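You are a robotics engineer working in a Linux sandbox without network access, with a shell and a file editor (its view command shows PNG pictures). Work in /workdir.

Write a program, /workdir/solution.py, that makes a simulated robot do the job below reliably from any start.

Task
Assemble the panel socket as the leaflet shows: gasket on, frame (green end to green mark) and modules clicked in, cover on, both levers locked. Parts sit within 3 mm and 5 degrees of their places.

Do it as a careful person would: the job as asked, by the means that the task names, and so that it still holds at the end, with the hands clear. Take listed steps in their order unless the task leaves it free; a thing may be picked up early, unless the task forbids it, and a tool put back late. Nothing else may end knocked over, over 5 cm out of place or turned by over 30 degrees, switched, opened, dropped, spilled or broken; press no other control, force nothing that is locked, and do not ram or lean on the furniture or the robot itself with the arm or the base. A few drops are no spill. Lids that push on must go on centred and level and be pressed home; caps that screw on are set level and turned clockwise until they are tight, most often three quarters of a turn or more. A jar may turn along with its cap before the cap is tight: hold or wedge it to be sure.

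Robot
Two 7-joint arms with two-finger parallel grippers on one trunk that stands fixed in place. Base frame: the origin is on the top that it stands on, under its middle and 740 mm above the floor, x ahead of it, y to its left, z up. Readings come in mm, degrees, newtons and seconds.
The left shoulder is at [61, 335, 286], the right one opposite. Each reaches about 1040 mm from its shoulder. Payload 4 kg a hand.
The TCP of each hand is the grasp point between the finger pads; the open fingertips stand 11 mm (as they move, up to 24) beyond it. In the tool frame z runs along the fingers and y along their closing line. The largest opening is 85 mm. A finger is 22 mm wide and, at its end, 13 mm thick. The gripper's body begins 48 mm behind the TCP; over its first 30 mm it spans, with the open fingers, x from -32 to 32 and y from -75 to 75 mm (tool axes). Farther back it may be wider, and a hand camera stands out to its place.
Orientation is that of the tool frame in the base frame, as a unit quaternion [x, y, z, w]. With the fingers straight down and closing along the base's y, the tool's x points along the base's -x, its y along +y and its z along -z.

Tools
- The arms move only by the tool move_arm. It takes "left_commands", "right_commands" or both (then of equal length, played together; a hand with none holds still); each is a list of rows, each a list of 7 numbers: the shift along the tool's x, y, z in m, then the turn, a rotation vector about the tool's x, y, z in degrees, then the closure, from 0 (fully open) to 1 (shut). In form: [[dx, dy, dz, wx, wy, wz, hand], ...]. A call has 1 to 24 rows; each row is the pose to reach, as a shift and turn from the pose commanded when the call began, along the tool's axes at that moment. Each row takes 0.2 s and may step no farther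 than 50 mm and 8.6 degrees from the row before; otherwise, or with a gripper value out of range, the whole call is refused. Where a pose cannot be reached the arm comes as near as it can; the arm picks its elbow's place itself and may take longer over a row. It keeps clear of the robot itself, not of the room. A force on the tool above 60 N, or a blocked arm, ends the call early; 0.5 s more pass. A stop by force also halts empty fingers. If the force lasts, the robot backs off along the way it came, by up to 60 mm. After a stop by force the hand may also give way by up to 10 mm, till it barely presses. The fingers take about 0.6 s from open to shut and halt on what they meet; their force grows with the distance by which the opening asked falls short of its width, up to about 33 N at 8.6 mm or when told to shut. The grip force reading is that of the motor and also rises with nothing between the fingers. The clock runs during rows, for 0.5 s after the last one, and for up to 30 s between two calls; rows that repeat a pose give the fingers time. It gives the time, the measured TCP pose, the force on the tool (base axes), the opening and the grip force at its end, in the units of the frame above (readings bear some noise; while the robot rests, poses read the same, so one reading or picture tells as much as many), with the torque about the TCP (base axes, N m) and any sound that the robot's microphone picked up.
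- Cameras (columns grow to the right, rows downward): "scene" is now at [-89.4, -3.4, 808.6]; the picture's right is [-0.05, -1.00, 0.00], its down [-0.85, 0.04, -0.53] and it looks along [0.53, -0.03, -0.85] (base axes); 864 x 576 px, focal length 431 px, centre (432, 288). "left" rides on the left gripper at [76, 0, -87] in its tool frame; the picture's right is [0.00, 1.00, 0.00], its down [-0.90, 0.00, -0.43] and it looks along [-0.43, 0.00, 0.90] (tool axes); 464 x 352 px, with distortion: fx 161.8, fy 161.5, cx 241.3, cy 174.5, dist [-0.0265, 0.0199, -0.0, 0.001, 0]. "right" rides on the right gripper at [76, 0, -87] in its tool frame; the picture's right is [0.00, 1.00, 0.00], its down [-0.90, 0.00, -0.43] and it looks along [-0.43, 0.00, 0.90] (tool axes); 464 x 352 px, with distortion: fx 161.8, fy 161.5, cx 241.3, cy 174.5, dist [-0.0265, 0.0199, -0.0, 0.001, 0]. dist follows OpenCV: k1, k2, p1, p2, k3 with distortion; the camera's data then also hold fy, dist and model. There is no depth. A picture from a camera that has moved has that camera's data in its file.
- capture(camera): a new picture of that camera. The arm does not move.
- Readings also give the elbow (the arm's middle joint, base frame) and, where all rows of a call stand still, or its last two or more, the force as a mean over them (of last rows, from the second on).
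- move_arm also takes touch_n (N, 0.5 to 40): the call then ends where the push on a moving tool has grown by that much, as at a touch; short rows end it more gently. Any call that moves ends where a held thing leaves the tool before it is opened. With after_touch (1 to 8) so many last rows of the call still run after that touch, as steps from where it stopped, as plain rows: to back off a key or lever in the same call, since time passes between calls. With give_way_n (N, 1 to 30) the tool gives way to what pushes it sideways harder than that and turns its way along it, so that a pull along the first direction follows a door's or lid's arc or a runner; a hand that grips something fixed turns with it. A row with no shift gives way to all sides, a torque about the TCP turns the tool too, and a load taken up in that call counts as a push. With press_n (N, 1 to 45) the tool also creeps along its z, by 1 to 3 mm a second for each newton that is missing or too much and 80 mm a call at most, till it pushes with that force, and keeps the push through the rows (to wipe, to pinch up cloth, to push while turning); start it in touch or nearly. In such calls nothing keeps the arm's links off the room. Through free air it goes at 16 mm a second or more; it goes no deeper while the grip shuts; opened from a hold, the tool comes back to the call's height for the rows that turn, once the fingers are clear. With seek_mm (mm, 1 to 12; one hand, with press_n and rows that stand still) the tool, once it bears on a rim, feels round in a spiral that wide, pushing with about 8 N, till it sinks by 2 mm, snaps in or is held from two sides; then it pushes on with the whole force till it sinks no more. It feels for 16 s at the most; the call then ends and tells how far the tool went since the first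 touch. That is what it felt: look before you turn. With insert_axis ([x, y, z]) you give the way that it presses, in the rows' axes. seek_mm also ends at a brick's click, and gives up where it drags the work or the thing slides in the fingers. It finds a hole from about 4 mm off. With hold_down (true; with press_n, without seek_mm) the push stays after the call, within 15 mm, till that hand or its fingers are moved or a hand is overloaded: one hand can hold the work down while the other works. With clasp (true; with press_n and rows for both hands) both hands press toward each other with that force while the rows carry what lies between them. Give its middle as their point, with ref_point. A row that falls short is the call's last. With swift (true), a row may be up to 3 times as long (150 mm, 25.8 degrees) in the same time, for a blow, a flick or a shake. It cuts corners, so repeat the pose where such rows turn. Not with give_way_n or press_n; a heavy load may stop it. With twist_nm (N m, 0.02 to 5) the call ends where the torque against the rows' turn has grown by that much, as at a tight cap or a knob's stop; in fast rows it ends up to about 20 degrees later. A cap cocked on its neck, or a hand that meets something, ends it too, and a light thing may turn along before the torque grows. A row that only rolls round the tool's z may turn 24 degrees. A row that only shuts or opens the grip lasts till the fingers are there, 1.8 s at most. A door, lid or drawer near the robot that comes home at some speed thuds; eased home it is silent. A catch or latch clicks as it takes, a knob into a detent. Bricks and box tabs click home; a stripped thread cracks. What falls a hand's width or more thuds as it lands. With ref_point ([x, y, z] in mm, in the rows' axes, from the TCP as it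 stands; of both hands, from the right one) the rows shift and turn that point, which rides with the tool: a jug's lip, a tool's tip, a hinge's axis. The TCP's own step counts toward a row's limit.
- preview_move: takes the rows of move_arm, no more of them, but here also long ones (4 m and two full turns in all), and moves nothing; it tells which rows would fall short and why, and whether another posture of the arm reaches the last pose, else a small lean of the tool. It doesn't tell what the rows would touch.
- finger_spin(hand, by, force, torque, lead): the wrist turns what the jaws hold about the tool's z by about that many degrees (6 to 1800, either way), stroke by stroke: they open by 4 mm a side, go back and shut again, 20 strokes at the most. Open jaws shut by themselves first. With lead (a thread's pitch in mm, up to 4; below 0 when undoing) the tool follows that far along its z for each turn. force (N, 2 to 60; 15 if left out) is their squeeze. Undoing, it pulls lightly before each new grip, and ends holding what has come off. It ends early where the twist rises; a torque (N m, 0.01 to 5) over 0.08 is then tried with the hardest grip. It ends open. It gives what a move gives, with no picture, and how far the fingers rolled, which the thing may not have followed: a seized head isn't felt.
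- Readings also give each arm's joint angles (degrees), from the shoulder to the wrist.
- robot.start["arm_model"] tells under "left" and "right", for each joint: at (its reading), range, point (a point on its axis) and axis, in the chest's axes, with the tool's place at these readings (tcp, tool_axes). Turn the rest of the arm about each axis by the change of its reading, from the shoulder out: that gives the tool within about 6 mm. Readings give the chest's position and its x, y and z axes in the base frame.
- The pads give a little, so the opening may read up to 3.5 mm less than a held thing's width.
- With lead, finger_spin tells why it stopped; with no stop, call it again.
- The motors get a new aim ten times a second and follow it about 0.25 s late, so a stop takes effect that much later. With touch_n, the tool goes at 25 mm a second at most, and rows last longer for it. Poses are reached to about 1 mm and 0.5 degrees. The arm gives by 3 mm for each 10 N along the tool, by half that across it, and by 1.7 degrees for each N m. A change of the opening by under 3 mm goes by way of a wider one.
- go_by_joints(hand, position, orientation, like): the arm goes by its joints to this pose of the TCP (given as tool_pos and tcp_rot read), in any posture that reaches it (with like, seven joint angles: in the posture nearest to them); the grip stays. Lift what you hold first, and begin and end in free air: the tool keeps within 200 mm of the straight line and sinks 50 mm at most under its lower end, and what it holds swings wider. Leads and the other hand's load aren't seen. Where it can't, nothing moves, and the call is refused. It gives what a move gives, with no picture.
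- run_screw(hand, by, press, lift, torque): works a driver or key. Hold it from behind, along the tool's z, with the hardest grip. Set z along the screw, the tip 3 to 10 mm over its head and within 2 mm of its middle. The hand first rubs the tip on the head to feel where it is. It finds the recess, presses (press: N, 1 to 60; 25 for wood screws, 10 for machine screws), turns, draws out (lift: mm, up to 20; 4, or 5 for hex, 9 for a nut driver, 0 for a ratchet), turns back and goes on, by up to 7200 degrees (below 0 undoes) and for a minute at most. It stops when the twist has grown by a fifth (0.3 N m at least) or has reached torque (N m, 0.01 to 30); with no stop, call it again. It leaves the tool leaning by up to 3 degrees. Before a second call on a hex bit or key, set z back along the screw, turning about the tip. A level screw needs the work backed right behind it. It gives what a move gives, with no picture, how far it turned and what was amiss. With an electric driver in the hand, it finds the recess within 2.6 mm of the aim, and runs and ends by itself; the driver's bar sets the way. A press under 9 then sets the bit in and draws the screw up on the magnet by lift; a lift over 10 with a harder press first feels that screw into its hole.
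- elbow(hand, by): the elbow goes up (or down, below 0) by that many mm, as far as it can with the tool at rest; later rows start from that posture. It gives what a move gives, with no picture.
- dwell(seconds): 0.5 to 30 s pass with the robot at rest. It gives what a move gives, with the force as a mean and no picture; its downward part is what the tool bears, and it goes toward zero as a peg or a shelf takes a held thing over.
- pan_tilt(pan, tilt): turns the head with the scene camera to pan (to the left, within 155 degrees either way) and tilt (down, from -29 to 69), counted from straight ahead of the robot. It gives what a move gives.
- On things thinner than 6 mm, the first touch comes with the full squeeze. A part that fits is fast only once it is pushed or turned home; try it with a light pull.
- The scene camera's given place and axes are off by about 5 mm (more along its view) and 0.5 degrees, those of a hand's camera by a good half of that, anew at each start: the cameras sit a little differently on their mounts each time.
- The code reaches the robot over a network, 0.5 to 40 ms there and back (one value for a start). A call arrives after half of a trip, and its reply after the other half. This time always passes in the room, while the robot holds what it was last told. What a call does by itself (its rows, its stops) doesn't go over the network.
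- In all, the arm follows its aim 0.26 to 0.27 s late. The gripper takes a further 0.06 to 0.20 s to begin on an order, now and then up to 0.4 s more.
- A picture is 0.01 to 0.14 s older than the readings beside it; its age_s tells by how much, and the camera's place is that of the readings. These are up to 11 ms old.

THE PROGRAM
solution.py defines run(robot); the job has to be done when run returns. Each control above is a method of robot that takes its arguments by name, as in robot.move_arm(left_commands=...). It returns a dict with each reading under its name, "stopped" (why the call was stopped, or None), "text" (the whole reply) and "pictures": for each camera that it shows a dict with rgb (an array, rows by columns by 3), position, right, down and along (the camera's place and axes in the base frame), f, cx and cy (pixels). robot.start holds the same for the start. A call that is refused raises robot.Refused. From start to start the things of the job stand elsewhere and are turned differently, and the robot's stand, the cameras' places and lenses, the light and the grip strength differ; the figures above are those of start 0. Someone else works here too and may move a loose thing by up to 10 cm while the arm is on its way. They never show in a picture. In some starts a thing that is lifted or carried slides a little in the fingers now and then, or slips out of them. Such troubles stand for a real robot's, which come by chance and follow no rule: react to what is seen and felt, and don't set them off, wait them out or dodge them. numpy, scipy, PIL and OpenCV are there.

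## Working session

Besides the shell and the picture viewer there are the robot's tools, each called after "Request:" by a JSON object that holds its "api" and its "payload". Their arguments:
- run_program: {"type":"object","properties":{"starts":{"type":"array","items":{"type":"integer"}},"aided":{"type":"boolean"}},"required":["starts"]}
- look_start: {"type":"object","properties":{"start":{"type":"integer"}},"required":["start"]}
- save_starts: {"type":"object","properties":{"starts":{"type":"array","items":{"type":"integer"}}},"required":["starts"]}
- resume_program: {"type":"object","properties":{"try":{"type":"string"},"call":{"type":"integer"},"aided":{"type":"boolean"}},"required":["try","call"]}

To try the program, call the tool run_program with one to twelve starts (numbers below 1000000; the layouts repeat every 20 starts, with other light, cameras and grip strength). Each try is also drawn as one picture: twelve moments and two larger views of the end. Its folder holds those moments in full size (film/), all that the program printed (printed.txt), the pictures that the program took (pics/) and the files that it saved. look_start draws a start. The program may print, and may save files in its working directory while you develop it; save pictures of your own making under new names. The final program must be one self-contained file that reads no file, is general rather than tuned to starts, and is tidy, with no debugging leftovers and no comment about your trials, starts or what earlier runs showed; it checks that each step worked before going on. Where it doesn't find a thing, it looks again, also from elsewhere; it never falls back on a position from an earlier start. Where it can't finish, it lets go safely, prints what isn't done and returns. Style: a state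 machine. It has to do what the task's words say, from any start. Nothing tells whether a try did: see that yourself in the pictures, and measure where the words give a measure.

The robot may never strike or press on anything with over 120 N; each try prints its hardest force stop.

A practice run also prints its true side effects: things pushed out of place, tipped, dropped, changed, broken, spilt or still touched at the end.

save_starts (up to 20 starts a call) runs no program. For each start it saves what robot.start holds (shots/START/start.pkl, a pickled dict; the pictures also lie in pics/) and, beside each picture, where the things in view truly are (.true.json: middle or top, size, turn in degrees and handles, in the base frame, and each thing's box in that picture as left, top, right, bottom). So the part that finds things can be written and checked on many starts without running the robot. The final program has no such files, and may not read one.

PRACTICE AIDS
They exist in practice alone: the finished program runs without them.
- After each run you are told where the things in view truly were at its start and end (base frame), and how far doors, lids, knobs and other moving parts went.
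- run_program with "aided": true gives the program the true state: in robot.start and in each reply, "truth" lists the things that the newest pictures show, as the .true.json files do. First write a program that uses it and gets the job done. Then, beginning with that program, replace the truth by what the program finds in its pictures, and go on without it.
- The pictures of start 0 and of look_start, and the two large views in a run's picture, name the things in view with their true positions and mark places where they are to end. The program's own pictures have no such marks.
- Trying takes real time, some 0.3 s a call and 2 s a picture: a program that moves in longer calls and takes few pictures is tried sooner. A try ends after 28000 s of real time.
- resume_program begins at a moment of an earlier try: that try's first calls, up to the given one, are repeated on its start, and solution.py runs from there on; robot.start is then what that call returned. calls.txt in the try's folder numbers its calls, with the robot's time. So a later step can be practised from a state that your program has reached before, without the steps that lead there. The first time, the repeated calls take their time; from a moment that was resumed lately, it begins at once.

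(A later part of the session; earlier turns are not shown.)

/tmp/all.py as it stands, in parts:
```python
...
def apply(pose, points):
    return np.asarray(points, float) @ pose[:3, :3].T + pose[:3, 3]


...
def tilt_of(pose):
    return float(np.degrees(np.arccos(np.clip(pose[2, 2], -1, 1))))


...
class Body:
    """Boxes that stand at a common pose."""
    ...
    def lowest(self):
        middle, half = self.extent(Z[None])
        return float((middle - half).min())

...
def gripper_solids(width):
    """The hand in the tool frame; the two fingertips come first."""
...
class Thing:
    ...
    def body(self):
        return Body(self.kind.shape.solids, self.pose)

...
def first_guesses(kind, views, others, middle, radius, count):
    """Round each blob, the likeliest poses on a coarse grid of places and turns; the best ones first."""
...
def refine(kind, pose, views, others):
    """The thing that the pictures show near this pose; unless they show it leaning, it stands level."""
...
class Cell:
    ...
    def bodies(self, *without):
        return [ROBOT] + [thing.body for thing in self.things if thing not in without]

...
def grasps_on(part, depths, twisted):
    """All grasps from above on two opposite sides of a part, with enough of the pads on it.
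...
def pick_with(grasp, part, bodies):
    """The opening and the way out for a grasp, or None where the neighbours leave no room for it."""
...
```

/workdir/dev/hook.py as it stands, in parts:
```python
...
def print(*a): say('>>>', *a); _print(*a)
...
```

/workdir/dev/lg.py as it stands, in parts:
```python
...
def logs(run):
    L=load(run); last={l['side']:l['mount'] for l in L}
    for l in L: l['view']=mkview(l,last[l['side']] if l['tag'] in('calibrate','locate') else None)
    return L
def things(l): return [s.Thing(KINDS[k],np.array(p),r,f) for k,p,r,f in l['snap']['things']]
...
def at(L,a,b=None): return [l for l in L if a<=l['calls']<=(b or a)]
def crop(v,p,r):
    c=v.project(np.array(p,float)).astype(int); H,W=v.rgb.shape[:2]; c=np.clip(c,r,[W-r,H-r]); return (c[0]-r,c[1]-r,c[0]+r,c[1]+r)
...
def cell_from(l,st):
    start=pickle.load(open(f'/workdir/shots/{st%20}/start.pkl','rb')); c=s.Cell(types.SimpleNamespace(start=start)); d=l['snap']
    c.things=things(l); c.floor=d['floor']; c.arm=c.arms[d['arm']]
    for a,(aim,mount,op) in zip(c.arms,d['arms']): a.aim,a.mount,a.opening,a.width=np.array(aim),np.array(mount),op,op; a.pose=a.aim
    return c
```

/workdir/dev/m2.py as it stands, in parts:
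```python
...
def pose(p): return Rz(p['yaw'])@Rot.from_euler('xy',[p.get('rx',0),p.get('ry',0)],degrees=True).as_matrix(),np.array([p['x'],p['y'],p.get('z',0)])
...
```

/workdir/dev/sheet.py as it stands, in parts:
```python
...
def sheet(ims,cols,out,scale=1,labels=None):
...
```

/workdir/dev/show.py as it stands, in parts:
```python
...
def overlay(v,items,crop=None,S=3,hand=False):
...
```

View /workdir/dev/v.png

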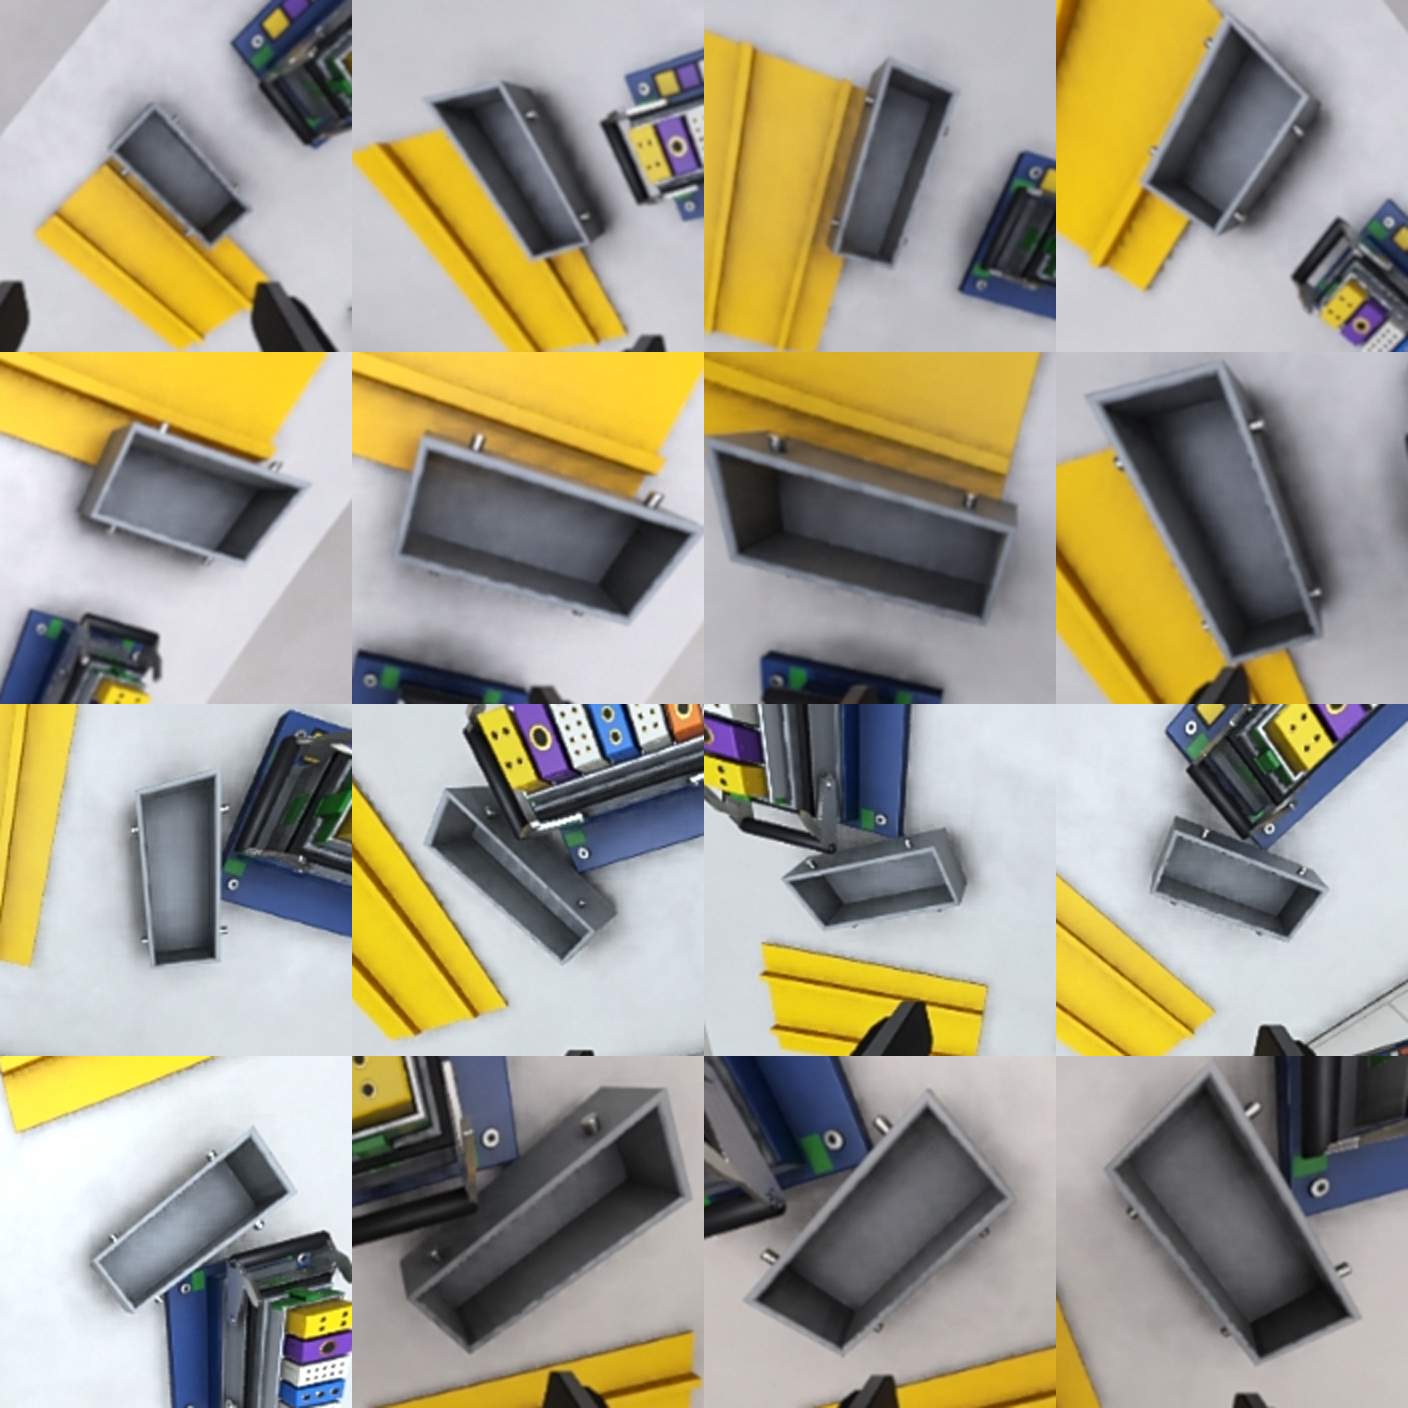

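```bash
cd /workdir && for s in 27 34 26; do echo "=== $s"; grep -v "fit \|in hand\|down to\|press \|recover\|CHOOSE\|snap\|pressed\|holes\|found" runs/026_start$s/dev.txt | cut -c1-190 | grep -v "plan.*INSERT\|located\|socket\|survey" | awk '{k=$0; sub(/^\[[0-9]+ [0-9]+s\]/,"",k); k=substr(k,1,45); if(c[k]++<3) print}' | head -50; done
```

```text
=== 27
[101 177s]   look gasket 0.80 [210. -59.  17.] tilt0 err[ 0.6 -0.1 -0.5] tilt0 2
[114 196s] DROP gasket 8 26 [144. -40.  96.]
[116 199s] >>> insert: dropped
[154 270s]    search -> ORIENT 
[154 270s]   look gasket 0.82 [158. -42.  11.] tilt11 err[-0.3  0.1 -1.1] tilt11 3
[162 284s]   look frame 0.71 [246.   3.  25.] tilt0 err[-0.8  1.5 -0. ] tilt0 2
[164 316s]   plan right SET_DOWN cost3.2 g0.0 p0.0 w36.6 open52.6 d10.0 lean0 slide[0. 0. 0.]
[178 334s]     move_arm  the force on the tool changed by as much as was asked; the c
[188 345s]   look gasket 0.82 [158. -42.  11.] tilt11 err[-0.5  0.1 -1. ] tilt11 2
[188 345s] >>> approach: there is no way to take the gasket
[198 359s]   look gasket 0.81 [158. -42.  11.] tilt12 err[-0.4  0.1 -0.9] tilt11 2
[198 359s] >>> approach: there is no way to take the gasket
[208 375s]   look gasket 0.82 [158. -42.  11.] tilt12 err[-0.5  0.1 -1.1] tilt11 2
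[208 375s] >>> approach: there is no way to take the gasket
[218 390s]   look gasket 0.82 [158. -42.  11.] tilt12 err[-0.4 -0.1 -1. ] tilt11 2
[228 405s]   look gasket 0.81 [158. -42.  11.] tilt12 err[-0.7 -0.  -0.9] tilt11 2
[238 420s]   look gasket 0.82 [158. -42.  11.] tilt11 err[-0.5 -0.1 -1.1] tilt11 2
[248 436s]   look gasket 0.81 [158. -42.  11.] tilt12 err[-0.3  0.1 -0.6] tilt11 2
[278 481s]   look gasket 0.82 [158. -42.  11.] tilt12 err[-0.3 -0.  -1. ] tilt11 2
[288 496s]   look gasket 0.83 [158. -42.  11.] tilt11 err[-0.3 -0.1 -0.9] tilt11 2
[298 510s]   look gasket 0.83 [158. -42.  11.] tilt11 err[-0.2  0.  -1.1] tilt11 2
[308 524s]   look gasket 0.83 [158. -42.  11.] tilt11 err[-0.4 -0.1 -1.1] tilt11 2
[370 611s]   look gasket 0.83 [158. -42.  11.] tilt12 err[-0.3 -0.  -1.3] tilt11 2
[386 639s] >>> Not done: gasket, frame, orange module, white module, blue module, white module, purple module, yellow module, cover, lever at the green end, lever at the plain end
[386 639s] >>> troubles 20 moves 22 cpu263 369 MB
=== 34
[103 178s]   look gasket 0.81 [239. -21.  17.] tilt0 err[ 0.7 -0.2 -0.5] tilt0 2
[115 199s] DROP gasket 24 28 [10. -1. 97.]
[117 201s] >>> insert: dropped
[155 282s]    search -> ORIENT 
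[155 282s]   look gasket 0.64 [25. -2. 76.] tilt0 err[ 0.1  0.3 -1.5] tilt0 3
[192 329s]   look frame 0.68 [59. 79. 17.] tilt27 err[-0.7  1.7 -1.4] tilt28 2
[209 367s] DROP frame 2 29 [ 56.  73. 104.]
[211 369s] >>> insert: dropped
[286 511s]    search -> ORIENT 
[286 511s]   look frame 0.62 [ 79. 111.  11.] tilt180 err[-2.2  1.5 -0. ] tilt180 3
[289 545s]   plan right SET_DOWN cost6.9 g1.0 p0.0 w36.6 open52.6 d15.0 lean30 slide[0. 0. 0.]
[304 569s]     move_arm  the force on the tool changed by as much as was asked; the c
[306 572s]    set_down -> LOOK 
[323 593s]   look frame 0.57 [-273.  227.   54.] tilt90 err[-1.9  1.  -1.6] tilt90 4
[324 593s]    preview: right hand would fall short: row 15, 16, 17 (row 15: joint 7 at its end (1 is at the shoulder); short by 6.0 mm and 6.0 degrees; another posture of the arm reaches the
[325 593s]    preview: right hand would fall short: row 15, 16, 17 (row 15: joint 7 at its end (1 is at the shoulder); short by 4.0 mm and 4.0 degrees; another posture of the arm reaches the
[326 593s]    preview: right hand would fall short: row 15, 16, 17 (row 15: joint 7 at its end (1 is at the shoulder); short by 4.0 mm and 4.0 degrees; another posture of the arm reaches the
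[331 627s]   plan right SET_DOWN cost6.1 g0.0 p0.0 w22.0 open38.0 d10.0 lean0 slide[0. 0. 0.]
[345 645s]     move_arm  the force on the tool changed by as much as was asked; the c
[347 647s]    set_down -> LOOK 
[365 666s]   look frame 0.56 [-273.  226.   54.] tilt90 err[-1.  -0.2 -1.7] tilt90 4
[372 689s]   plan right SET_DOWN cost6.0 g0.0 p0.0 w22.0 open38.0 d30.0 lean0 slide[0. 0. 0.]
[385 706s]     move_arm  the force on the tool changed by as much as was asked; the c
[387 708s]    set_down -> LOOK 
[403 726s]   look frame 0.53 [-275.  226.   54.] tilt90 err[-1.1  0.5 -1.7] tilt90 4
[410 754s]   plan right SET_DOWN cost6.0 g0.0 p0.0 w22.0 open38.0 d10.0 lean0 slide[0. 0. 0.]
[442 790s] >>> orient: the right arm has no way to its home
[460 812s]   look frame 0.48 [-275.  226.   54.] tilt90 err[-1.   0.8 -1.7] tilt90 4
[467 846s]   plan right SET_DOWN cost5.9 g0.0 p0.0 w22.0 open38.0 d10.0 lean0 slide[0. 0. 0.]
[501 885s]   look frame 0.57 [-275.  227.   54.] tilt90 err[-1.3 -0.3 -1.6] tilt90 4
[509 919s]   plan right SET_DOWN cost5.9 g0.0 p0.0 w22.0 open38.0 d30.0 lean0 slide[0. 0. 0.]
[540 956s]   look frame 0.57 [-276.  226.   54.] tilt90 err[-0.8  0.1 -1.7] tilt90 4
[547 980s]   plan right SET_DOWN cost5.9 g0.0 p0.0 w22.0 open38.0 d10.0 lean0 slide[0. 0. 0.]
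[580 1020s]   look frame 0.60 [-275.  226.   54.] tilt90 err[-1.2  0.5 -1.6] tilt90 4
[582 1054s]   plan right SET_DOWN cost3.3 g1.5 p0.0 w36.6 open52.6 d15.0 lean30 slide[0. 0. 0.]
[591 1065s] >>> set_down: there is no way on with the frame
[615 1095s]   look frame 0.68 [-275.  224.   54.] tilt90 err[-0.   0.6 -1.7] tilt90 4
[620 1127s]   plan right SET_DOWN cost4.0 g2.1 p0.0 w36.6 open52.6 d15.0 lean30 slide[0. 0. 0.]
[622 1128s] >>> grasp: the frame isn't under the hand
[642 1150s] >>> orient: the right arm has no way to its home
[661 1172s]   look frame 0.59 [-274.  225.   54.] tilt90 err[-0.9  0.7 -1.6] tilt90 4
[663 1201s]   plan right SET_DOWN cost3.3 g1.5 p0.0 w36.6 open52.6 d15.0 lean30 slide[0. 0. 0.]
[665 1202s] >>> grasp: the frame isn't under the hand
[685 1222s] >>> orient: the right arm has no way to its home
[704 1243s]   look frame 0.66 [-276.  224.   54.] tilt90 err[ 1.3  0.2 -1.7] tilt90 4
[763 1334s]   look frame 0.56 [-276.  226.   54.] tilt90 err[-0.5 -0.2 -1.6] tilt90 4
[765 1369s]   plan right SET_DOWN cost3.3 g1.5 p0.0 w36.6 open52.6 d15.0 lean30 slide[0. 0. 0.]
[767 1370s] >>> grasp: the frame isn't under the hand
[786 1389s]   look frame 0.58 [-276.  226.   54.] tilt90 err[-0.6 -0.2 -1.7] tilt90 4
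[793 1423s]   plan right SET_DOWN cost6.1 g0.0 p0.0 w22.0 open38.0 d30.0 lean0 slide[0. 0. 0.]
=== 26
[101 174s]   look gasket 0.85 [203. -15.  16.] tilt0 err[ 0.2 -0.2 -0.5] tilt0 2
[138 218s]   look frame 0.74 [ 15. 140.  11.] tilt0 err[-1.1  1.3 -0. ] tilt0 2
[150 241s] DROP frame 25 28 [-0.  0. 95.]
[152 244s] >>> insert: dropped
[189 315s]    search -> ORIENT 
[189 315s]   look frame 0.79 [ 2.  6. 82.] tilt16 err[ 1.4 -1.2 -1.4] tilt16 3
[207 346s]     move_arm  the force on the tool changed by as much as was asked; the c
[208 350s]     seek to -0.9 [-2.8 -2.6  5.9] [-0.7  0.1]
[231 377s]   look orange module 0.79 [-361.   24.   17.] tilt0 err[-0.4  0.4 -0.1] tilt0 2
[242 395s]     LOST t: 395.1 left_tool_pos: [231.1, 691.8, 381.3] left_tcp_rot: [0.976, -0.216, 0.0, -0.001] left_force: [-0.8, 0.0, -0.4] left_wrist_torque: [0.02, 0.0, -0.01] left_width: 8
[242 395s]     move_arm  the held thing left the tool; the commanded pose is now the 
[242 395s] >>> insert: the right arm was stopped on its way
[279 468s]    search -> ORIENT 
[287 484s]   look orange module 0.84 [-215.  -15.   24.] tilt80 err[-0.1  0.2 -1.2] tilt79 5
[289 516s]   plan right SET_DOWN cost5.4 g0.0 p0.0 w34.0 open50.0 d15.0 lean15 slide[0. 0. 0.]
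[302 535s]     move_arm  the force on the tool changed by as much as was asked; the c
[304 537s]    set_down -> LOOK 
[326 570s]   look orange module 0.73 [  0. 151.  15.] tilt90 err[ 0.5  0.1 -0.1] tilt90 4
[328 606s]   plan left SET_DOWN cost3.2 g1.5 p0.7 w15.0 open31.0 d10.0 lean30 slide[0. 0. 0.]
[342 627s]     move_arm  the force on the tool changed by as much as was asked; the c
[344 630s]    set_down -> LOOK 
[352 638s]   look orange module 0.84 [-151.  177.   17.] tilt0 err[ 0.2  0.1 -0. ] tilt0 2
[364 657s] DROP orange module 12 16 [-53.  15. 106.]
[366 658s] >>> insert: dropped
[401 732s]    search -> ORIENT 
[409 745s]   look orange module 0.79 [-68. 128.  15.] tilt90 err[ 1.1 -0.9 -2.1] tilt180 5
[416 790s]   plan right SET_DOWN cost3.0 g1.7 p0.0 w15.0 open31.0 d28.4 lean30 slide[0. 0. 0.]
[431 812s]    set_down -> LOOK 
[447 834s]   look orange module 0.53 [ -1. 150.  15.] tilt90 err[-0.1 -0.2 -0. ] tilt90 4
[449 865s]   plan right SET_DOWN cost2.1 g1.0 p0.0 w15.0 open31.0 d15.0 lean30 slide[0. 0. 0.]
[475 904s]   look orange module 0.86 [-224.  173.   17.] tilt0 err[ 0.6  0.3 -0.1] tilt0 2
[492 932s]     seek to -0.0 [-1.2 -1.3  5. ] [-0.4  0.4]
[509 953s]   look white module 0.71 [-164.  -76.   17.] tilt0 err[ 0.1  0.3 -0.1] tilt0 2
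[520 970s] DROP white module 2 14 [-164.  -75.  120.]
[522 971s] >>> insert: dropped
[559 1044s]   look white module 0.72 [-162.  -75.   17.] tilt0 err[-0.3  0.  -0. ] tilt0 3
[590 1092s]   look blue module 0.64 [ 47. -84.  17.] tilt0 err[-0.  -0.1 -0. ] tilt0 2
[621 1140s]   look white module 0.78 [-329.  128.   17.] tilt0 err[-0.1 -0.  -0. ] tilt0 2
[632 1157s]     move_arm thud 
[632 1157s] DROP white module 7 15 [-160.   64.  120.]
[690 1258s]   look white module 0.55 [-196.  171.    7.] tilt90 err[ 0.3 -0.   0.4] tilt90 7
[692 1275s]   plan right SET_DOWN cost1.7 g1.0 p0.0 w30.0 open46.0 d13.4 lean30 slide[0. 0. 0.]
[717 1313s]   look white module 0.79 [ -1. 151.  17.] tilt0 err[ 0.3  0.5 -0. ] tilt0 2
[754 1367s]   look purple module 0.52 [ -37. -108.   17.] tilt0 err[ 0.4 -0.1 -0. ] tilt0 2
[766 1387s] DROP purple module 7 23 [-18. -78. 120.]
[809 1472s]   look purple module 0.55 [-24. -85.  17.] tilt0 err[ 0.4  0.6 -0. ] tilt0 3
[844 1524s]   look yellow module 0.87 [-94.  89.  17.] tilt0 err[ 0.   0.4 -0. ] tilt0 2
[878 1569s]   look cover 0.87 [155. 155.  30.] tilt9 err[-0.7 -0.1 -1.2] tilt9 2
[890 1590s] DROP cover 2 12 [157. 155. 130.]
[934 1675s]   look cover 0.76 [111. 119.  22.] tilt3 err[-0.3  0.4 -1.7] tilt3 3
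```

```bash
cd /workdir && sed -n '/CHOOSE frame/,/DROP frame/p' runs/026_start25/dev.txt | cut -c1-190 | head -30; grep -B3 "isn't under" runs/026_start34/dev.txt runs/026_start32/dev.txt| cut -c1-190; sed -n '/CHOOSE frame/,/no longer/p' runs/026_start23/dev.txt | cut -c1-190 | head; cat > dev/w1.py <<'E'
from lg import *
ims=[]
L=logs('026_start25'); LL=[l for l in at(L,130,185)]
for l in LL:
    t=[t for t in l['truth'] if 'frame' in t['name']]
    print(l['calls'],l['tag'],t and (t[0]['centre'],t[0]['yaw'],t[0]['tilt']))
    f=[t for t in things(l) if t.kind is s.FRAME_KIND]
    if t: ims.append(overlay(l['view'],[(s.FRAME,x.pose) for x in f],crop(l['view'],t[0]['centre'],88),2))
sheet(ims[:12],4,'dev/v.png',1)
E
python3 dev/w1.py
```

```text
[133 226s] CHOOSE frame cpu66
[141 234s]   look frame 0.55 [ 66. 161.  11.] tilt0 err[ 3.9  0.7 -0. ] tilt0 2
[144 245s]   plan right INSERT cost0.5 g0.0 p0.0 w36.6 open52.6 d8.0 lean0 slide[0. 0. 0.]
[146 246s]     fit grasp 0.09 [-1.5 -2.6 -0. ] r[-0.  0. -0.]
[146 246s] >>> grasp: the frame isn't under the hand
[148 248s]    recover -> CHOOSE 
[148 248s] CHOOSE frame cpu73
[166 277s] >>> orient: the frame's green end doesn't show
[168 280s]    recover -> CHOOSE 
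[168 280s] CHOOSE frame cpu78
[177 290s]   look frame 0.73 [  2. 195.  11.] tilt0 err[ 0.3  1.1 -0. ] tilt0 2
[179 298s]   plan right INSERT cost0.3 g0.0 p0.0 w36.6 open52.6 d12.0 lean0 slide[0. 0. 0.]
[181 299s]     fit grasp 0.80 [ 0.2 -0.5  0. ] r[-0.   0.  -0.1]
[187 308s]     in hand [-0.1 -0.1  0.2] r[-0.  -0.5 -0. ] w36.6 sup0.72/0.72 err[-0.1  0.8  0.3] tilt0
[189 310s]     move_arm thud 
[189 310s] DROP frame 6 35 [  1. 169.  95.]
[194 315s] CHOOSE frame cpu86
[214 338s]     found 0.60 t0 err[-0.7  1.  -0. ] tilt0 | 0.47 t120 err[ 88.3 123.4 140. ] tilt0 | 0.38 t168 err[152.8 131.7 111.9] tilt0
[229 384s]     found 0.73 t0 err[-0.5  1.4 -0. ] tilt0
[229 384s]    search -> ORIENT 
[229 384s]   look frame 0.73 [  2. 172.  11.] tilt0 err[-0.6  1.4 -0. ] tilt0 3
[231 393s]   plan right INSERT cost0.3 g0.0 p0.0 w36.6 open52.6 d8.0 lean0 slide[0. 0. 0.]
[233 394s]     fit grasp 0.80 [-0.2 -0.  -0. ] r[0.  0.  0.3]
[239 403s]     in hand [0.2 0.1 0.2] r[ 0.   0.1 -0. ] w36.2 sup0.82/0.82 err[-0.7  1.9  0.2] tilt0
[244 410s]     in hand [ 0.2 -0.2 -0. ] r[-0.1 -0.1 -0. ] w36.2 sup0.78/0.78 err[ 1.6 -1.2  0. ] tilt0
[247 415s]     move_arm  the force on the tool changed by as much as was asked; the c
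[247 415s]     down to 7.3 [-0.9 -0.8 -0.9] [-0.6 -0.1]
[248 417s]     move_arm snap it sank and bears again, or is held from two sides; the comm
[248 417s]     seek to -0.3 [-1.5 -2.4  3.6] [-0.8  0. ]
[253 424s]     press 5.4 [-0.  -0.1  0.2]
runs/026_start34/dev.txt-[618 1095s]    preview: right hand would fall short: row 17, 18 (row 17: joint 7 at its end (1 is at the shoulder); short by 17.0 mm and 14.0 degrees; another postur
runs/026_start34/dev.txt-[620 1127s]   plan right SET_DOWN cost4.0 g2.1 p0.0 w36.6 open52.6 d15.0 lean30 slide[0. 0. 0.]
runs/026_start34/dev.txt-[622 1128s]     fit grasp 0.60 [-0.  -0.3 -4.5] r[ 1. -0.  0.]
runs/026_start34/dev.txt:[622 1128s] >>> grasp: the frame isn't under the hand
--
runs/026_start34/dev.txt-[661 1172s]   look frame 0.59 [-274.  225.   54.] tilt90 err[-0.9  0.7 -1.6] tilt90 4
runs/026_start34/dev.txt-[663 1201s]   plan right SET_DOWN cost3.3 g1.5 p0.0 w36.6 open52.6 d15.0 lean30 slide[0. 0. 0.]
runs/026_start34/dev.txt-[665 1202s]     fit grasp 0.60 [-0.  -0.8 -3.6] r[-1.8 -0.  -0. ]
runs/026_start34/dev.txt:[665 1202s] >>> grasp: the frame isn't under the hand
--
runs/026_start34/dev.txt-[763 1334s]   look frame 0.56 [-276.  226.   54.] tilt90 err[-0.5 -0.2 -1.6] tilt90 4
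runs/026_start34/dev.txt-[765 1369s]   plan right SET_DOWN cost3.3 g1.5 p0.0 w36.6 open52.6 d15.0 lean30 slide[0. 0. 0.]
runs/026_start34/dev.txt-[767 1370s]     fit grasp 0.63 [-0.  -0.5 -3.5] r[-2.1 -0.  -0. ]
runs/026_start34/dev.txt:[767 1370s] >>> grasp: the frame isn't under the hand
--
runs/026_start34/dev.txt-[865 1533s]   look frame 0.60 [-274.  227.   54.] tilt90 err[-1.3  0.9 -1.7] tilt90 4
runs/026_start34/dev.txt-[867 1567s]   plan right SET_DOWN cost3.3 g1.5 p0.0 w36.6 open52.6 d15.0 lean30 slide[0. 0. 0.]
runs/026_start34/dev.txt-[869 1568s]     fit grasp 0.58 [-0.  -0.2 -3.5] r[-1.1 -0.  -0. ]
runs/026_start34/dev.txt:[869 1568s] >>> grasp: the frame isn't under the hand
--
runs/026_start34/dev.txt-[945 1685s]   look frame 0.62 [-274.  226.   54.] tilt90 err[-0.6  0.6 -1.7] tilt90 4
runs/026_start34/dev.txt-[948 1715s]   plan right SET_DOWN cost3.3 g1.5 p0.0 w36.6 open52.6 d15.0 lean30 slide[0. 0. 0.]
runs/026_start34/dev.txt-[950 1716s]     fit grasp 0.61 [-0.   0.6 -4. ] r[ 1.3 -0.  -0. ]
runs/026_start34/dev.txt:[950 1716s] >>> grasp: the frame isn't under the hand
--
runs/026_start34/dev.txt-[970 1738s]    preview: right hand would fall short: row 17 (row 17: joint 7 at its end (1 is at the shoulder); short by 17.0 mm and 13.0 degrees; another posture of
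runs/026_start34/dev.txt-[972 1773s]   plan right SET_DOWN cost3.8 g1.9 p0.0 w36.6 open52.6 d30.0 lean30 slide[0. 0. 0.]
runs/026_start34/dev.txt-[974 1774s]     fit grasp 0.59 [-0.   0.5 -4.2] r[ 2.8 -0.  -0. ]
runs/026_start34/dev.txt:[974 1774s] >>> grasp: the frame isn't under the hand
--
runs/026_start32/dev.txt-[1040 1816s]   look cover 0.73 [294. 145.  19.] tilt0 err[-0.1  0.3 -1.8] tilt0 3
runs/026_start32/dev.txt-[1042 1823s]   plan left INSERT cost0.2 g0.0 p0.0 w52.0 open68.0 d26.0 lean0 slide[0. 0. 0.]
runs/026_start32/dev.txt-[1044 1824s]     fit grasp 0.07 [ 0.5  0.6 -0. ] r[-0.   0.  -3.5]
runs/026_start32/dev.txt:[1044 1824s] >>> grasp: the cover isn't under the hand
[162 229s] CHOOSE frame cpu65
[171 238s]     found 
[171 238s] >>> look: the frame is no longer where it was
[173 247s] CHOOSE frame cpu73
[198 276s]     found 0.74 t7 err[-0.1 -1.  -1. ] tilt8 | 0.46 t94 err[-140.2  -52.   148.6] tilt8 | 0.17 t88 err[ 82.3 102.8 151. ] tilt8
[213 322s]     found 0.78 t7 err[ 0.1 -0.9 -0.6] tilt8
[213 322s]    search -> ORIENT 
[213 322s]   look frame 0.78 [-42. 100.  17.] tilt7 err[ 0.1 -0.9 -0.6] tilt8 3
[215 333s]   plan right INSERT cost0.1 g0.0 p0.0 w36.6 open52.6 d12.0 lean7 slide[0. 0. 0.]
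[217 334s]     fit grasp 0.83 [0.2 0.3 0. ] r[-0.   0.  -0.3]
133 check ([366.0, -103.0, 11.0], -99.0, 0)
137 look ([366.0, -103.0, 11.0], -99.0, 0)
141 look ([366.0, -103.0, 11.0], -99.0, 0)
146 grasp ([391.0, -173.0, 11.0], -98.0, 0)
152 look ([391.0, -173.0, 11.0], -98.0, 0)
156 look ([391.0, -173.0, 11.0], -98.0, 0)
161 orient ([391.0, -173.0, 11.0], -98.0, 0)
166 orient ([391.0, -173.0, 11.0], -98.0, 0)
172 look ([391.0, -173.0, 11.0], -98.0, 0)
177 look ([391.0, -173.0, 11.0], -98.0, 0)
181 grasp ([391.0, -173.0, 11.0], -98.0, 0)
```

View /workdir/dev/v.png

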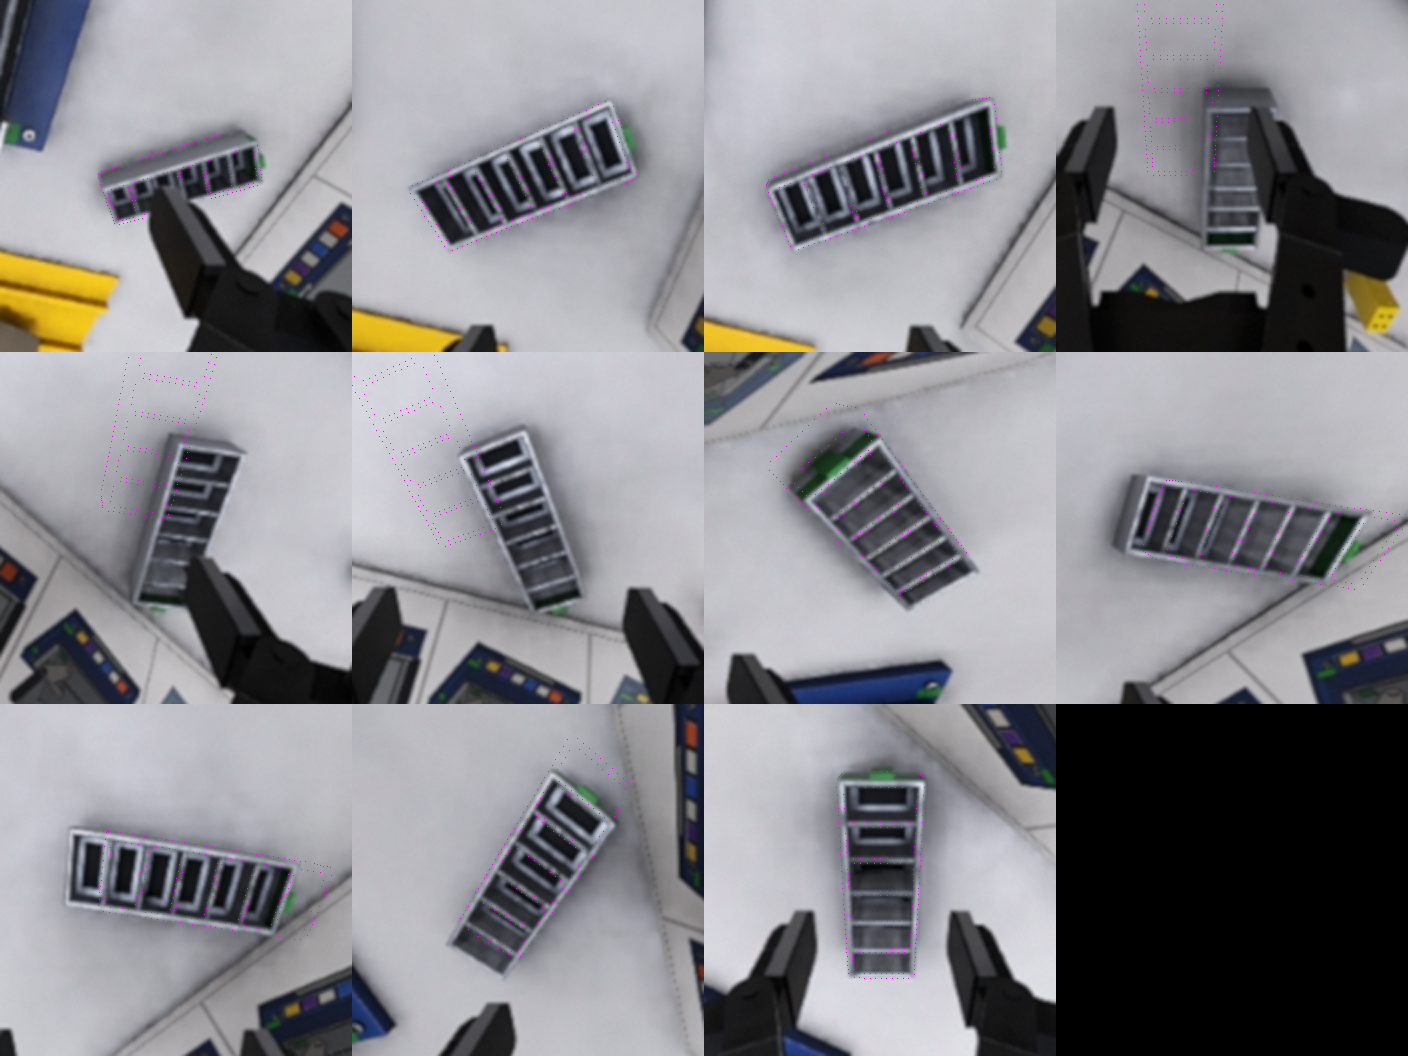

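```bash
cd /workdir && cat > dev/w1.py <<'E'
from lg import *
ims=[]
L=logs('026_start23'); LL=at(L,163,171); l=LL[0]; T=things(l); f=[t for t in T if t.kind is s.FRAME_KIND][0]
O=[s.ROBOT]+[t.body for t in T if t is not f]; V=[l['view'] for l in LL]
print([t for t in l['truth'] if 'frame' in t['name']],f.middle,s.tilt_of(f.pose))
for g in [f.pose,*s.first_guesses(f.kind,V,O,f.middle,25,3)]:
    r=s.refine(f.kind,g,V,O); print(r.rating,r.middle,s.tilt_of(r.pose),[round(r.body.gap(b)) for b in O])
ims+=[overlay(v,[(t.kind.shape,t.pose) for t in T if t.kind.loose],crop(v,f.middle,110),2) for v in V]
L=logs('026_start27'); LL=at(L,180,188); l=at(L,189,198)[0]; c=cell_from(l,27); g=[t for t in c.things if t.kind is s.GASKET_KIND][0]
ims+=[overlay(x['view'],[(t.kind.shape,t.pose) for t in c.things],crop(x['view'],g.middle,110),2) for x in LL]
sheet(ims,2,'dev/v.png',1)
B=c.bodies(g); print([(t.kind.name,round(g.body.gap(t.body),1)) for t in c.things], g.body.lowest())
for q in s.grasps_on(g,(7,11),False):
    tool=g.pose@q.tool; h=s.Body(s.gripper_solids(q.width),tool)
    print(round(q.cost,1),round(q.depth,1),q.tool[:3,3].round(),round(h.lowest(),1),round(min(h.gap(b) for b in B),1),s.pick_with(q,g,B))
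E
python3 dev/w1.py | head -50
```

```text
[{'name': 'module frame', 'centre': [419.0, -64.0, 18.0], 'size': [112.0, 37.0, 22.0], 'yaw': 89.0, 'tilt': 8, 'foot_top_z': [0.0, 36.0]}] [419.2 -65.   17.6] 7.839831000478294
0.5582879792363391 [417.8 -67.   11. ] 0.053355816769882776 [288, -10, 60, 183, 76, 309, 22, 128, 139, 52, 128, 106, 40]
0.5536115185060131 [417.7 -67.   11. ] 0.004323301355110736 [288, -10, 60, 183, 76, 309, 22, 128, 140, 52, 128, 106, 40]
0.5546564772180246 [417.8 -67.   11. ] 0.032972031417393015 [288, -10, 60, 183, 76, 309, 22, 128, 140, 52, 128, 106, 40]
0.5573517254215309 [417.8 -67.   11. ] 0.06993698944904311 [287, -10, 60, 183, 77, 309, 22, 128, 139, 52, 128, 106, 40]
[('socket', 28.0), ('leaflet', 227.2), ('board', -1.1), ('stand', 231.9), ('orange module', 389.9), ('yellow module', 267.4), ('blue module', 244.9), ('purple module', 226.1), ('white module', 176.9), ('white module', 117.0), ('gasket', -3.6), ('frame', 98.2)] 2.8267196039564366
2.0 6.3 [21.  0. 21.] -0.4 -3.1 None
1.8 6.3 [10.  0. 21.] -0.5 -4.2 None
1.6 6.3 [-2.  0. 21.] -0.6 -4.3 None
1.8 6.3 [-14.   0.  21.] -0.7 -4.3 None
2.0 6.3 [-26.   0.  21.] -0.8 -12.8 None
1.1 6.3 [24.  0. 19.] -0.4 -3.8 None
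0.9 6.3 [12.  0. 19.] -0.5 -4.1 None
0.6 6.3 [ 0.  0. 19.] -0.6 -4.0 None
0.9 6.3 [-12.   0.  19.] -0.7 -1.7 None
1.1 6.3 [-24.   0.  19.] -0.8 -0.0 None
2.0 6.3 [26.  0. 21.] -0.3 0.4 None
1.8 6.3 [14.  0. 21.] -0.4 -2.5 None
1.6 6.3 [ 2.  0. 21.] -0.5 -3.3 None
1.8 6.3 [-10.   0.  21.] -0.6 -1.6 None
2.0 6.3 [-21.   0.  21.] -0.7 0.7 None
2.0 6.3 [-21.   0.  21.] -0.7 0.7 None
1.8 6.3 [-10.   0.  21.] -0.6 -1.6 None
1.6 6.3 [ 2.  0. 21.] -0.5 -3.3 None
1.8 6.3 [14.  0. 21.] -0.4 -2.5 None
2.0 6.3 [26.  0. 21.] -0.3 0.4 None
1.1 6.3 [-24.   0.  19.] -0.8 -0.0 None
0.9 6.3 [-12.   0.  19.] -0.7 -1.7 None
0.6 6.3 [ 0.  0. 19.] -0.6 -4.0 None
0.9 6.3 [12.  0. 19.] -0.5 -4.1 None
1.1 6.3 [24.  0. 19.] -0.4 -3.8 None
2.0 6.3 [-26.   0.  21.] -0.8 -12.8 None
1.8 6.3 [-14.   0.  21.] -0.7 -1.4 None
1.6 6.3 [-2.  0. 21.] -0.6 -1.0 None
1.8 6.3 [10.  0. 21.] -0.5 -2.7 None
2.0 6.3 [21.  0. 21.] -0.4 -3.1 None
```

View /workdir/dev/v.png

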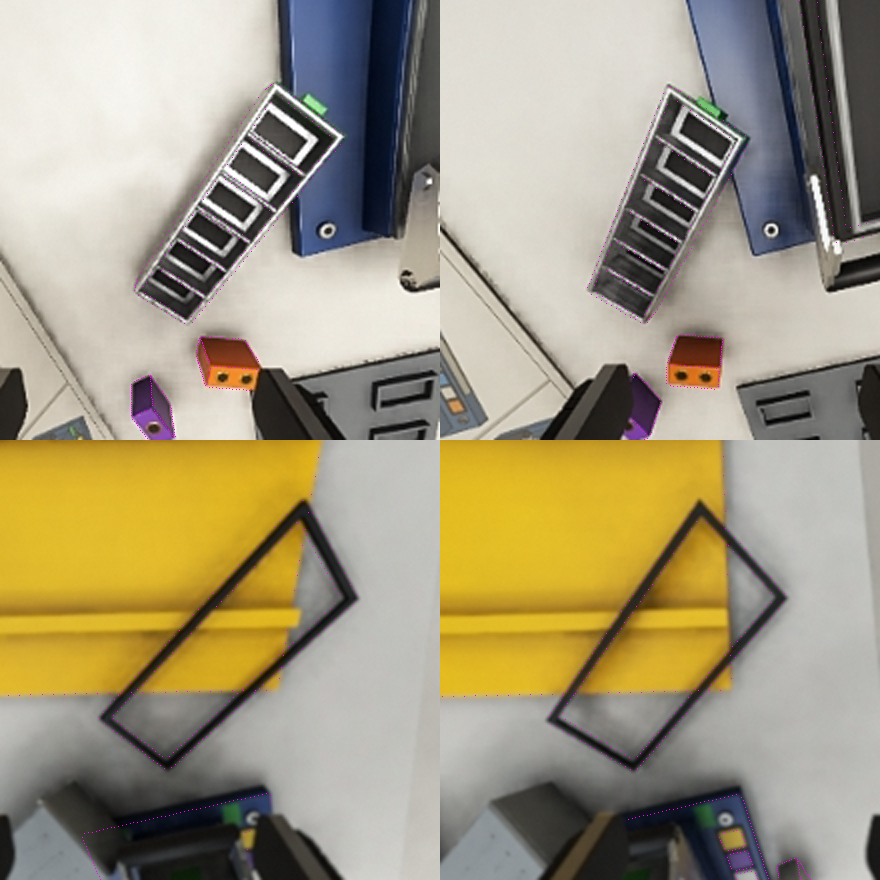

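```bash
cd /workdir && grep -B2 "no way to its home" runs/026_start{34,26,37}/dev.txt | cut -c1-200 | head -24; grep survey runs/026_start*/dev.txt | awk '{print $1, NF-3}'; cat > dev/w1.py <<'E'
from lg import *
ims=[]
L=logs('026_start27'); LL=[l for l in L if l['tag']=='survey']; l=at(L,95,101)[0]; T=things(l); V=[l['view'] for l in LL]
t=[t for l in LL for t in l['truth'] if 'cover' in t['name']][0]; print(t)
O=[s.ROBOT]+[x.body for x in T[:4]]+[x.body for x in T if x.kind is s.FRAME_KIND]; k=s.COVER_KIND
for g in s.first_guesses(k,V,O,s.apply(T[0].pose,[0,60,0]),480,4):
    r=s.refine(k,g,V,O); print(s.apply(g,k.shape.middle),r.rating,r.middle,s.tilt_of(r.pose),[round(r.body.gap(b)) for b in O])
ims+=[overlay(v,[(t.kind.shape,t.pose) for t in T if t.kind.loose],crop(v,t['centre'],60),3) for v in V]
sheet(ims,3,'dev/v.png',1)
L=logs('026_start26'); last=None
for l in L:
    t=[t for t in l['truth'] if t['name']=='leaflet']
    if t and t[0]['centre']!=last: last=t[0]['centre']; print(l['calls'],l['tag'],t[0])
E
python3 dev/w1.py | head -50
```

```text
runs/026_start34/dev.txt-[441 790s]     holes [ 1. -0. -0.] 0.566
runs/026_start34/dev.txt-[442 790s]    preview: right hand would fall short: row 17, 18, 19, 20, 21 (row 17: joint 6, 7 at its end (1 is at the shoulder); short by 28.0 mm and 5.0 degrees; another pos
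runs/026_start34/dev.txt:[442 790s] >>> orient: the right arm has no way to its home
--
runs/026_start34/dev.txt-[641 1150s]     holes [ 1.  -0.1 -0. ] 0.593
runs/026_start34/dev.txt-[642 1150s]    preview: right hand would fall short: row 17, 18, 19, 20, 21 (row 17: joint 6, 7 at its end (1 is at the shoulder); short by 28.0 mm and 5.0 degrees; another po
runs/026_start34/dev.txt:[642 1150s] >>> orient: the right arm has no way to its home
--
runs/026_start34/dev.txt-[684 1222s]     holes [-1.   0.1 -0. ] 0.041
runs/026_start34/dev.txt-[685 1222s]    preview: right hand would fall short: row 12, 13, 14 (row 12: joint 6, 7 at its end (1 is at the shoulder); short by 25.0 mm and 7.0 degrees; another posture of
runs/026_start34/dev.txt:[685 1222s] >>> orient: the right arm has no way to its home
--
runs/026_start34/dev.txt-[743 1312s]     holes [-1. -0. -0.] 0.01
runs/026_start34/dev.txt-[744 1312s]    preview: right hand would fall short: row 19, 20, 21, 22, 23 (row 19: joint 6, 7 at its end (1 is at the shoulder); short by 25.0 mm and 7.0 degrees; another po
runs/026_start34/dev.txt:[744 1312s] >>> orient: the right arm has no way to its home
--
runs/026_start34/dev.txt-[888 1589s]     holes [ 1. -0. -0.] 0.588
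runs/026_start34/dev.txt-[889 1589s]    preview: right hand would fall short: row 17, 18, 19, 20, 21 (row 17: joint 6, 7 at its end (1 is at the shoulder); short by 29.0 mm and 5.0 degrees; another po
runs/026_start34/dev.txt:[889 1589s] >>> orient: the right arm has no way to its home
--
runs/026_start26/dev.txt-[990 1774s] CHOOSE  cpu804
runs/026_start26/dev.txt-[991 1774s]    preview: right hand would fall short: row 11, 12, 13 (row 11: joint 1 at its end (1 is at the shoulder); short by 6.0 mm and 0.0 degrees; another posture of the
runs/026_start26/dev.txt:[991 1774s] >>> finish: the right arm has no way to its home
--
runs/026_start23/dev.txt:[121 27
runs/026_start25/dev.txt:[95 28
runs/026_start26/dev.txt:[93 29
runs/026_start27/dev.txt:[92 27
runs/026_start29/dev.txt:[106 25
runs/026_start31/dev.txt:[89 28
runs/026_start32/dev.txt:[94 22
runs/026_start34/dev.txt:[95 25
runs/026_start37/dev.txt:[90 28
runs/026_start39/dev.txt:[98 26
{'name': 'socket cover', 'centre': [411.0, -62.0, 28.0], 'size': [124.0, 64.0, 41.0], 'yaw': -110.0, 'tilt': 19, 'foot_top_z': [-2.0, 58.0]}
[406.  -58.7  23.1] 0.2846674876797319 [407.7 -60.   19.1] 0.0074163281634242765 [253, -11, 88, 45, 151, 84]
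[399.4 -56.4  29.5] 0.28660631380891094 [407.7 -60.   19.1] 0.0029235837679377798 [253, -11, 88, 45, 151, 84]
[406.  -58.7  29.5] 0.2850147983614999 [407.7 -60.   19.2] 0.017391861463586202 [263, -11, 88, 45, 151, 84]
[414.  -19.7  23.1] 0.03387710806875997 [414.4 -27.   30.1] 0.010857373581046227 [260, -6, 115, 19, 154, 55]
16 locate {'name': 'leaflet', 'centre': [269.0, -264.0, 133.0], 'size': [420.0, 193.0, 265.0], 'yaw': 135.0, 'tilt': 0, 'foot_top_z': [0.0, 265.0]}
470 look {'name': 'leaflet', 'centre': [264.0, -262.0, 133.0], 'size': [420.0, 193.0, 265.0], 'yaw': 134.0, 'tilt': 0, 'foot_top_z': [0.0, 265.0]}
705 set_down {'name': 'leaflet', 'centre': [259.0, -260.0, 133.0], 'size': [420.0, 193.0, 265.0], 'yaw': 134.0, 'tilt': 0, 'foot_top_z': [0.0, 265.0]}
713 look {'name': 'leaflet', 'centre': [256.0, -258.0, 133.0], 'size': [420.0, 193.0, 265.0], 'yaw': 133.0, 'tilt': 0, 'foot_top_z': [0.0, 265.0]}
```

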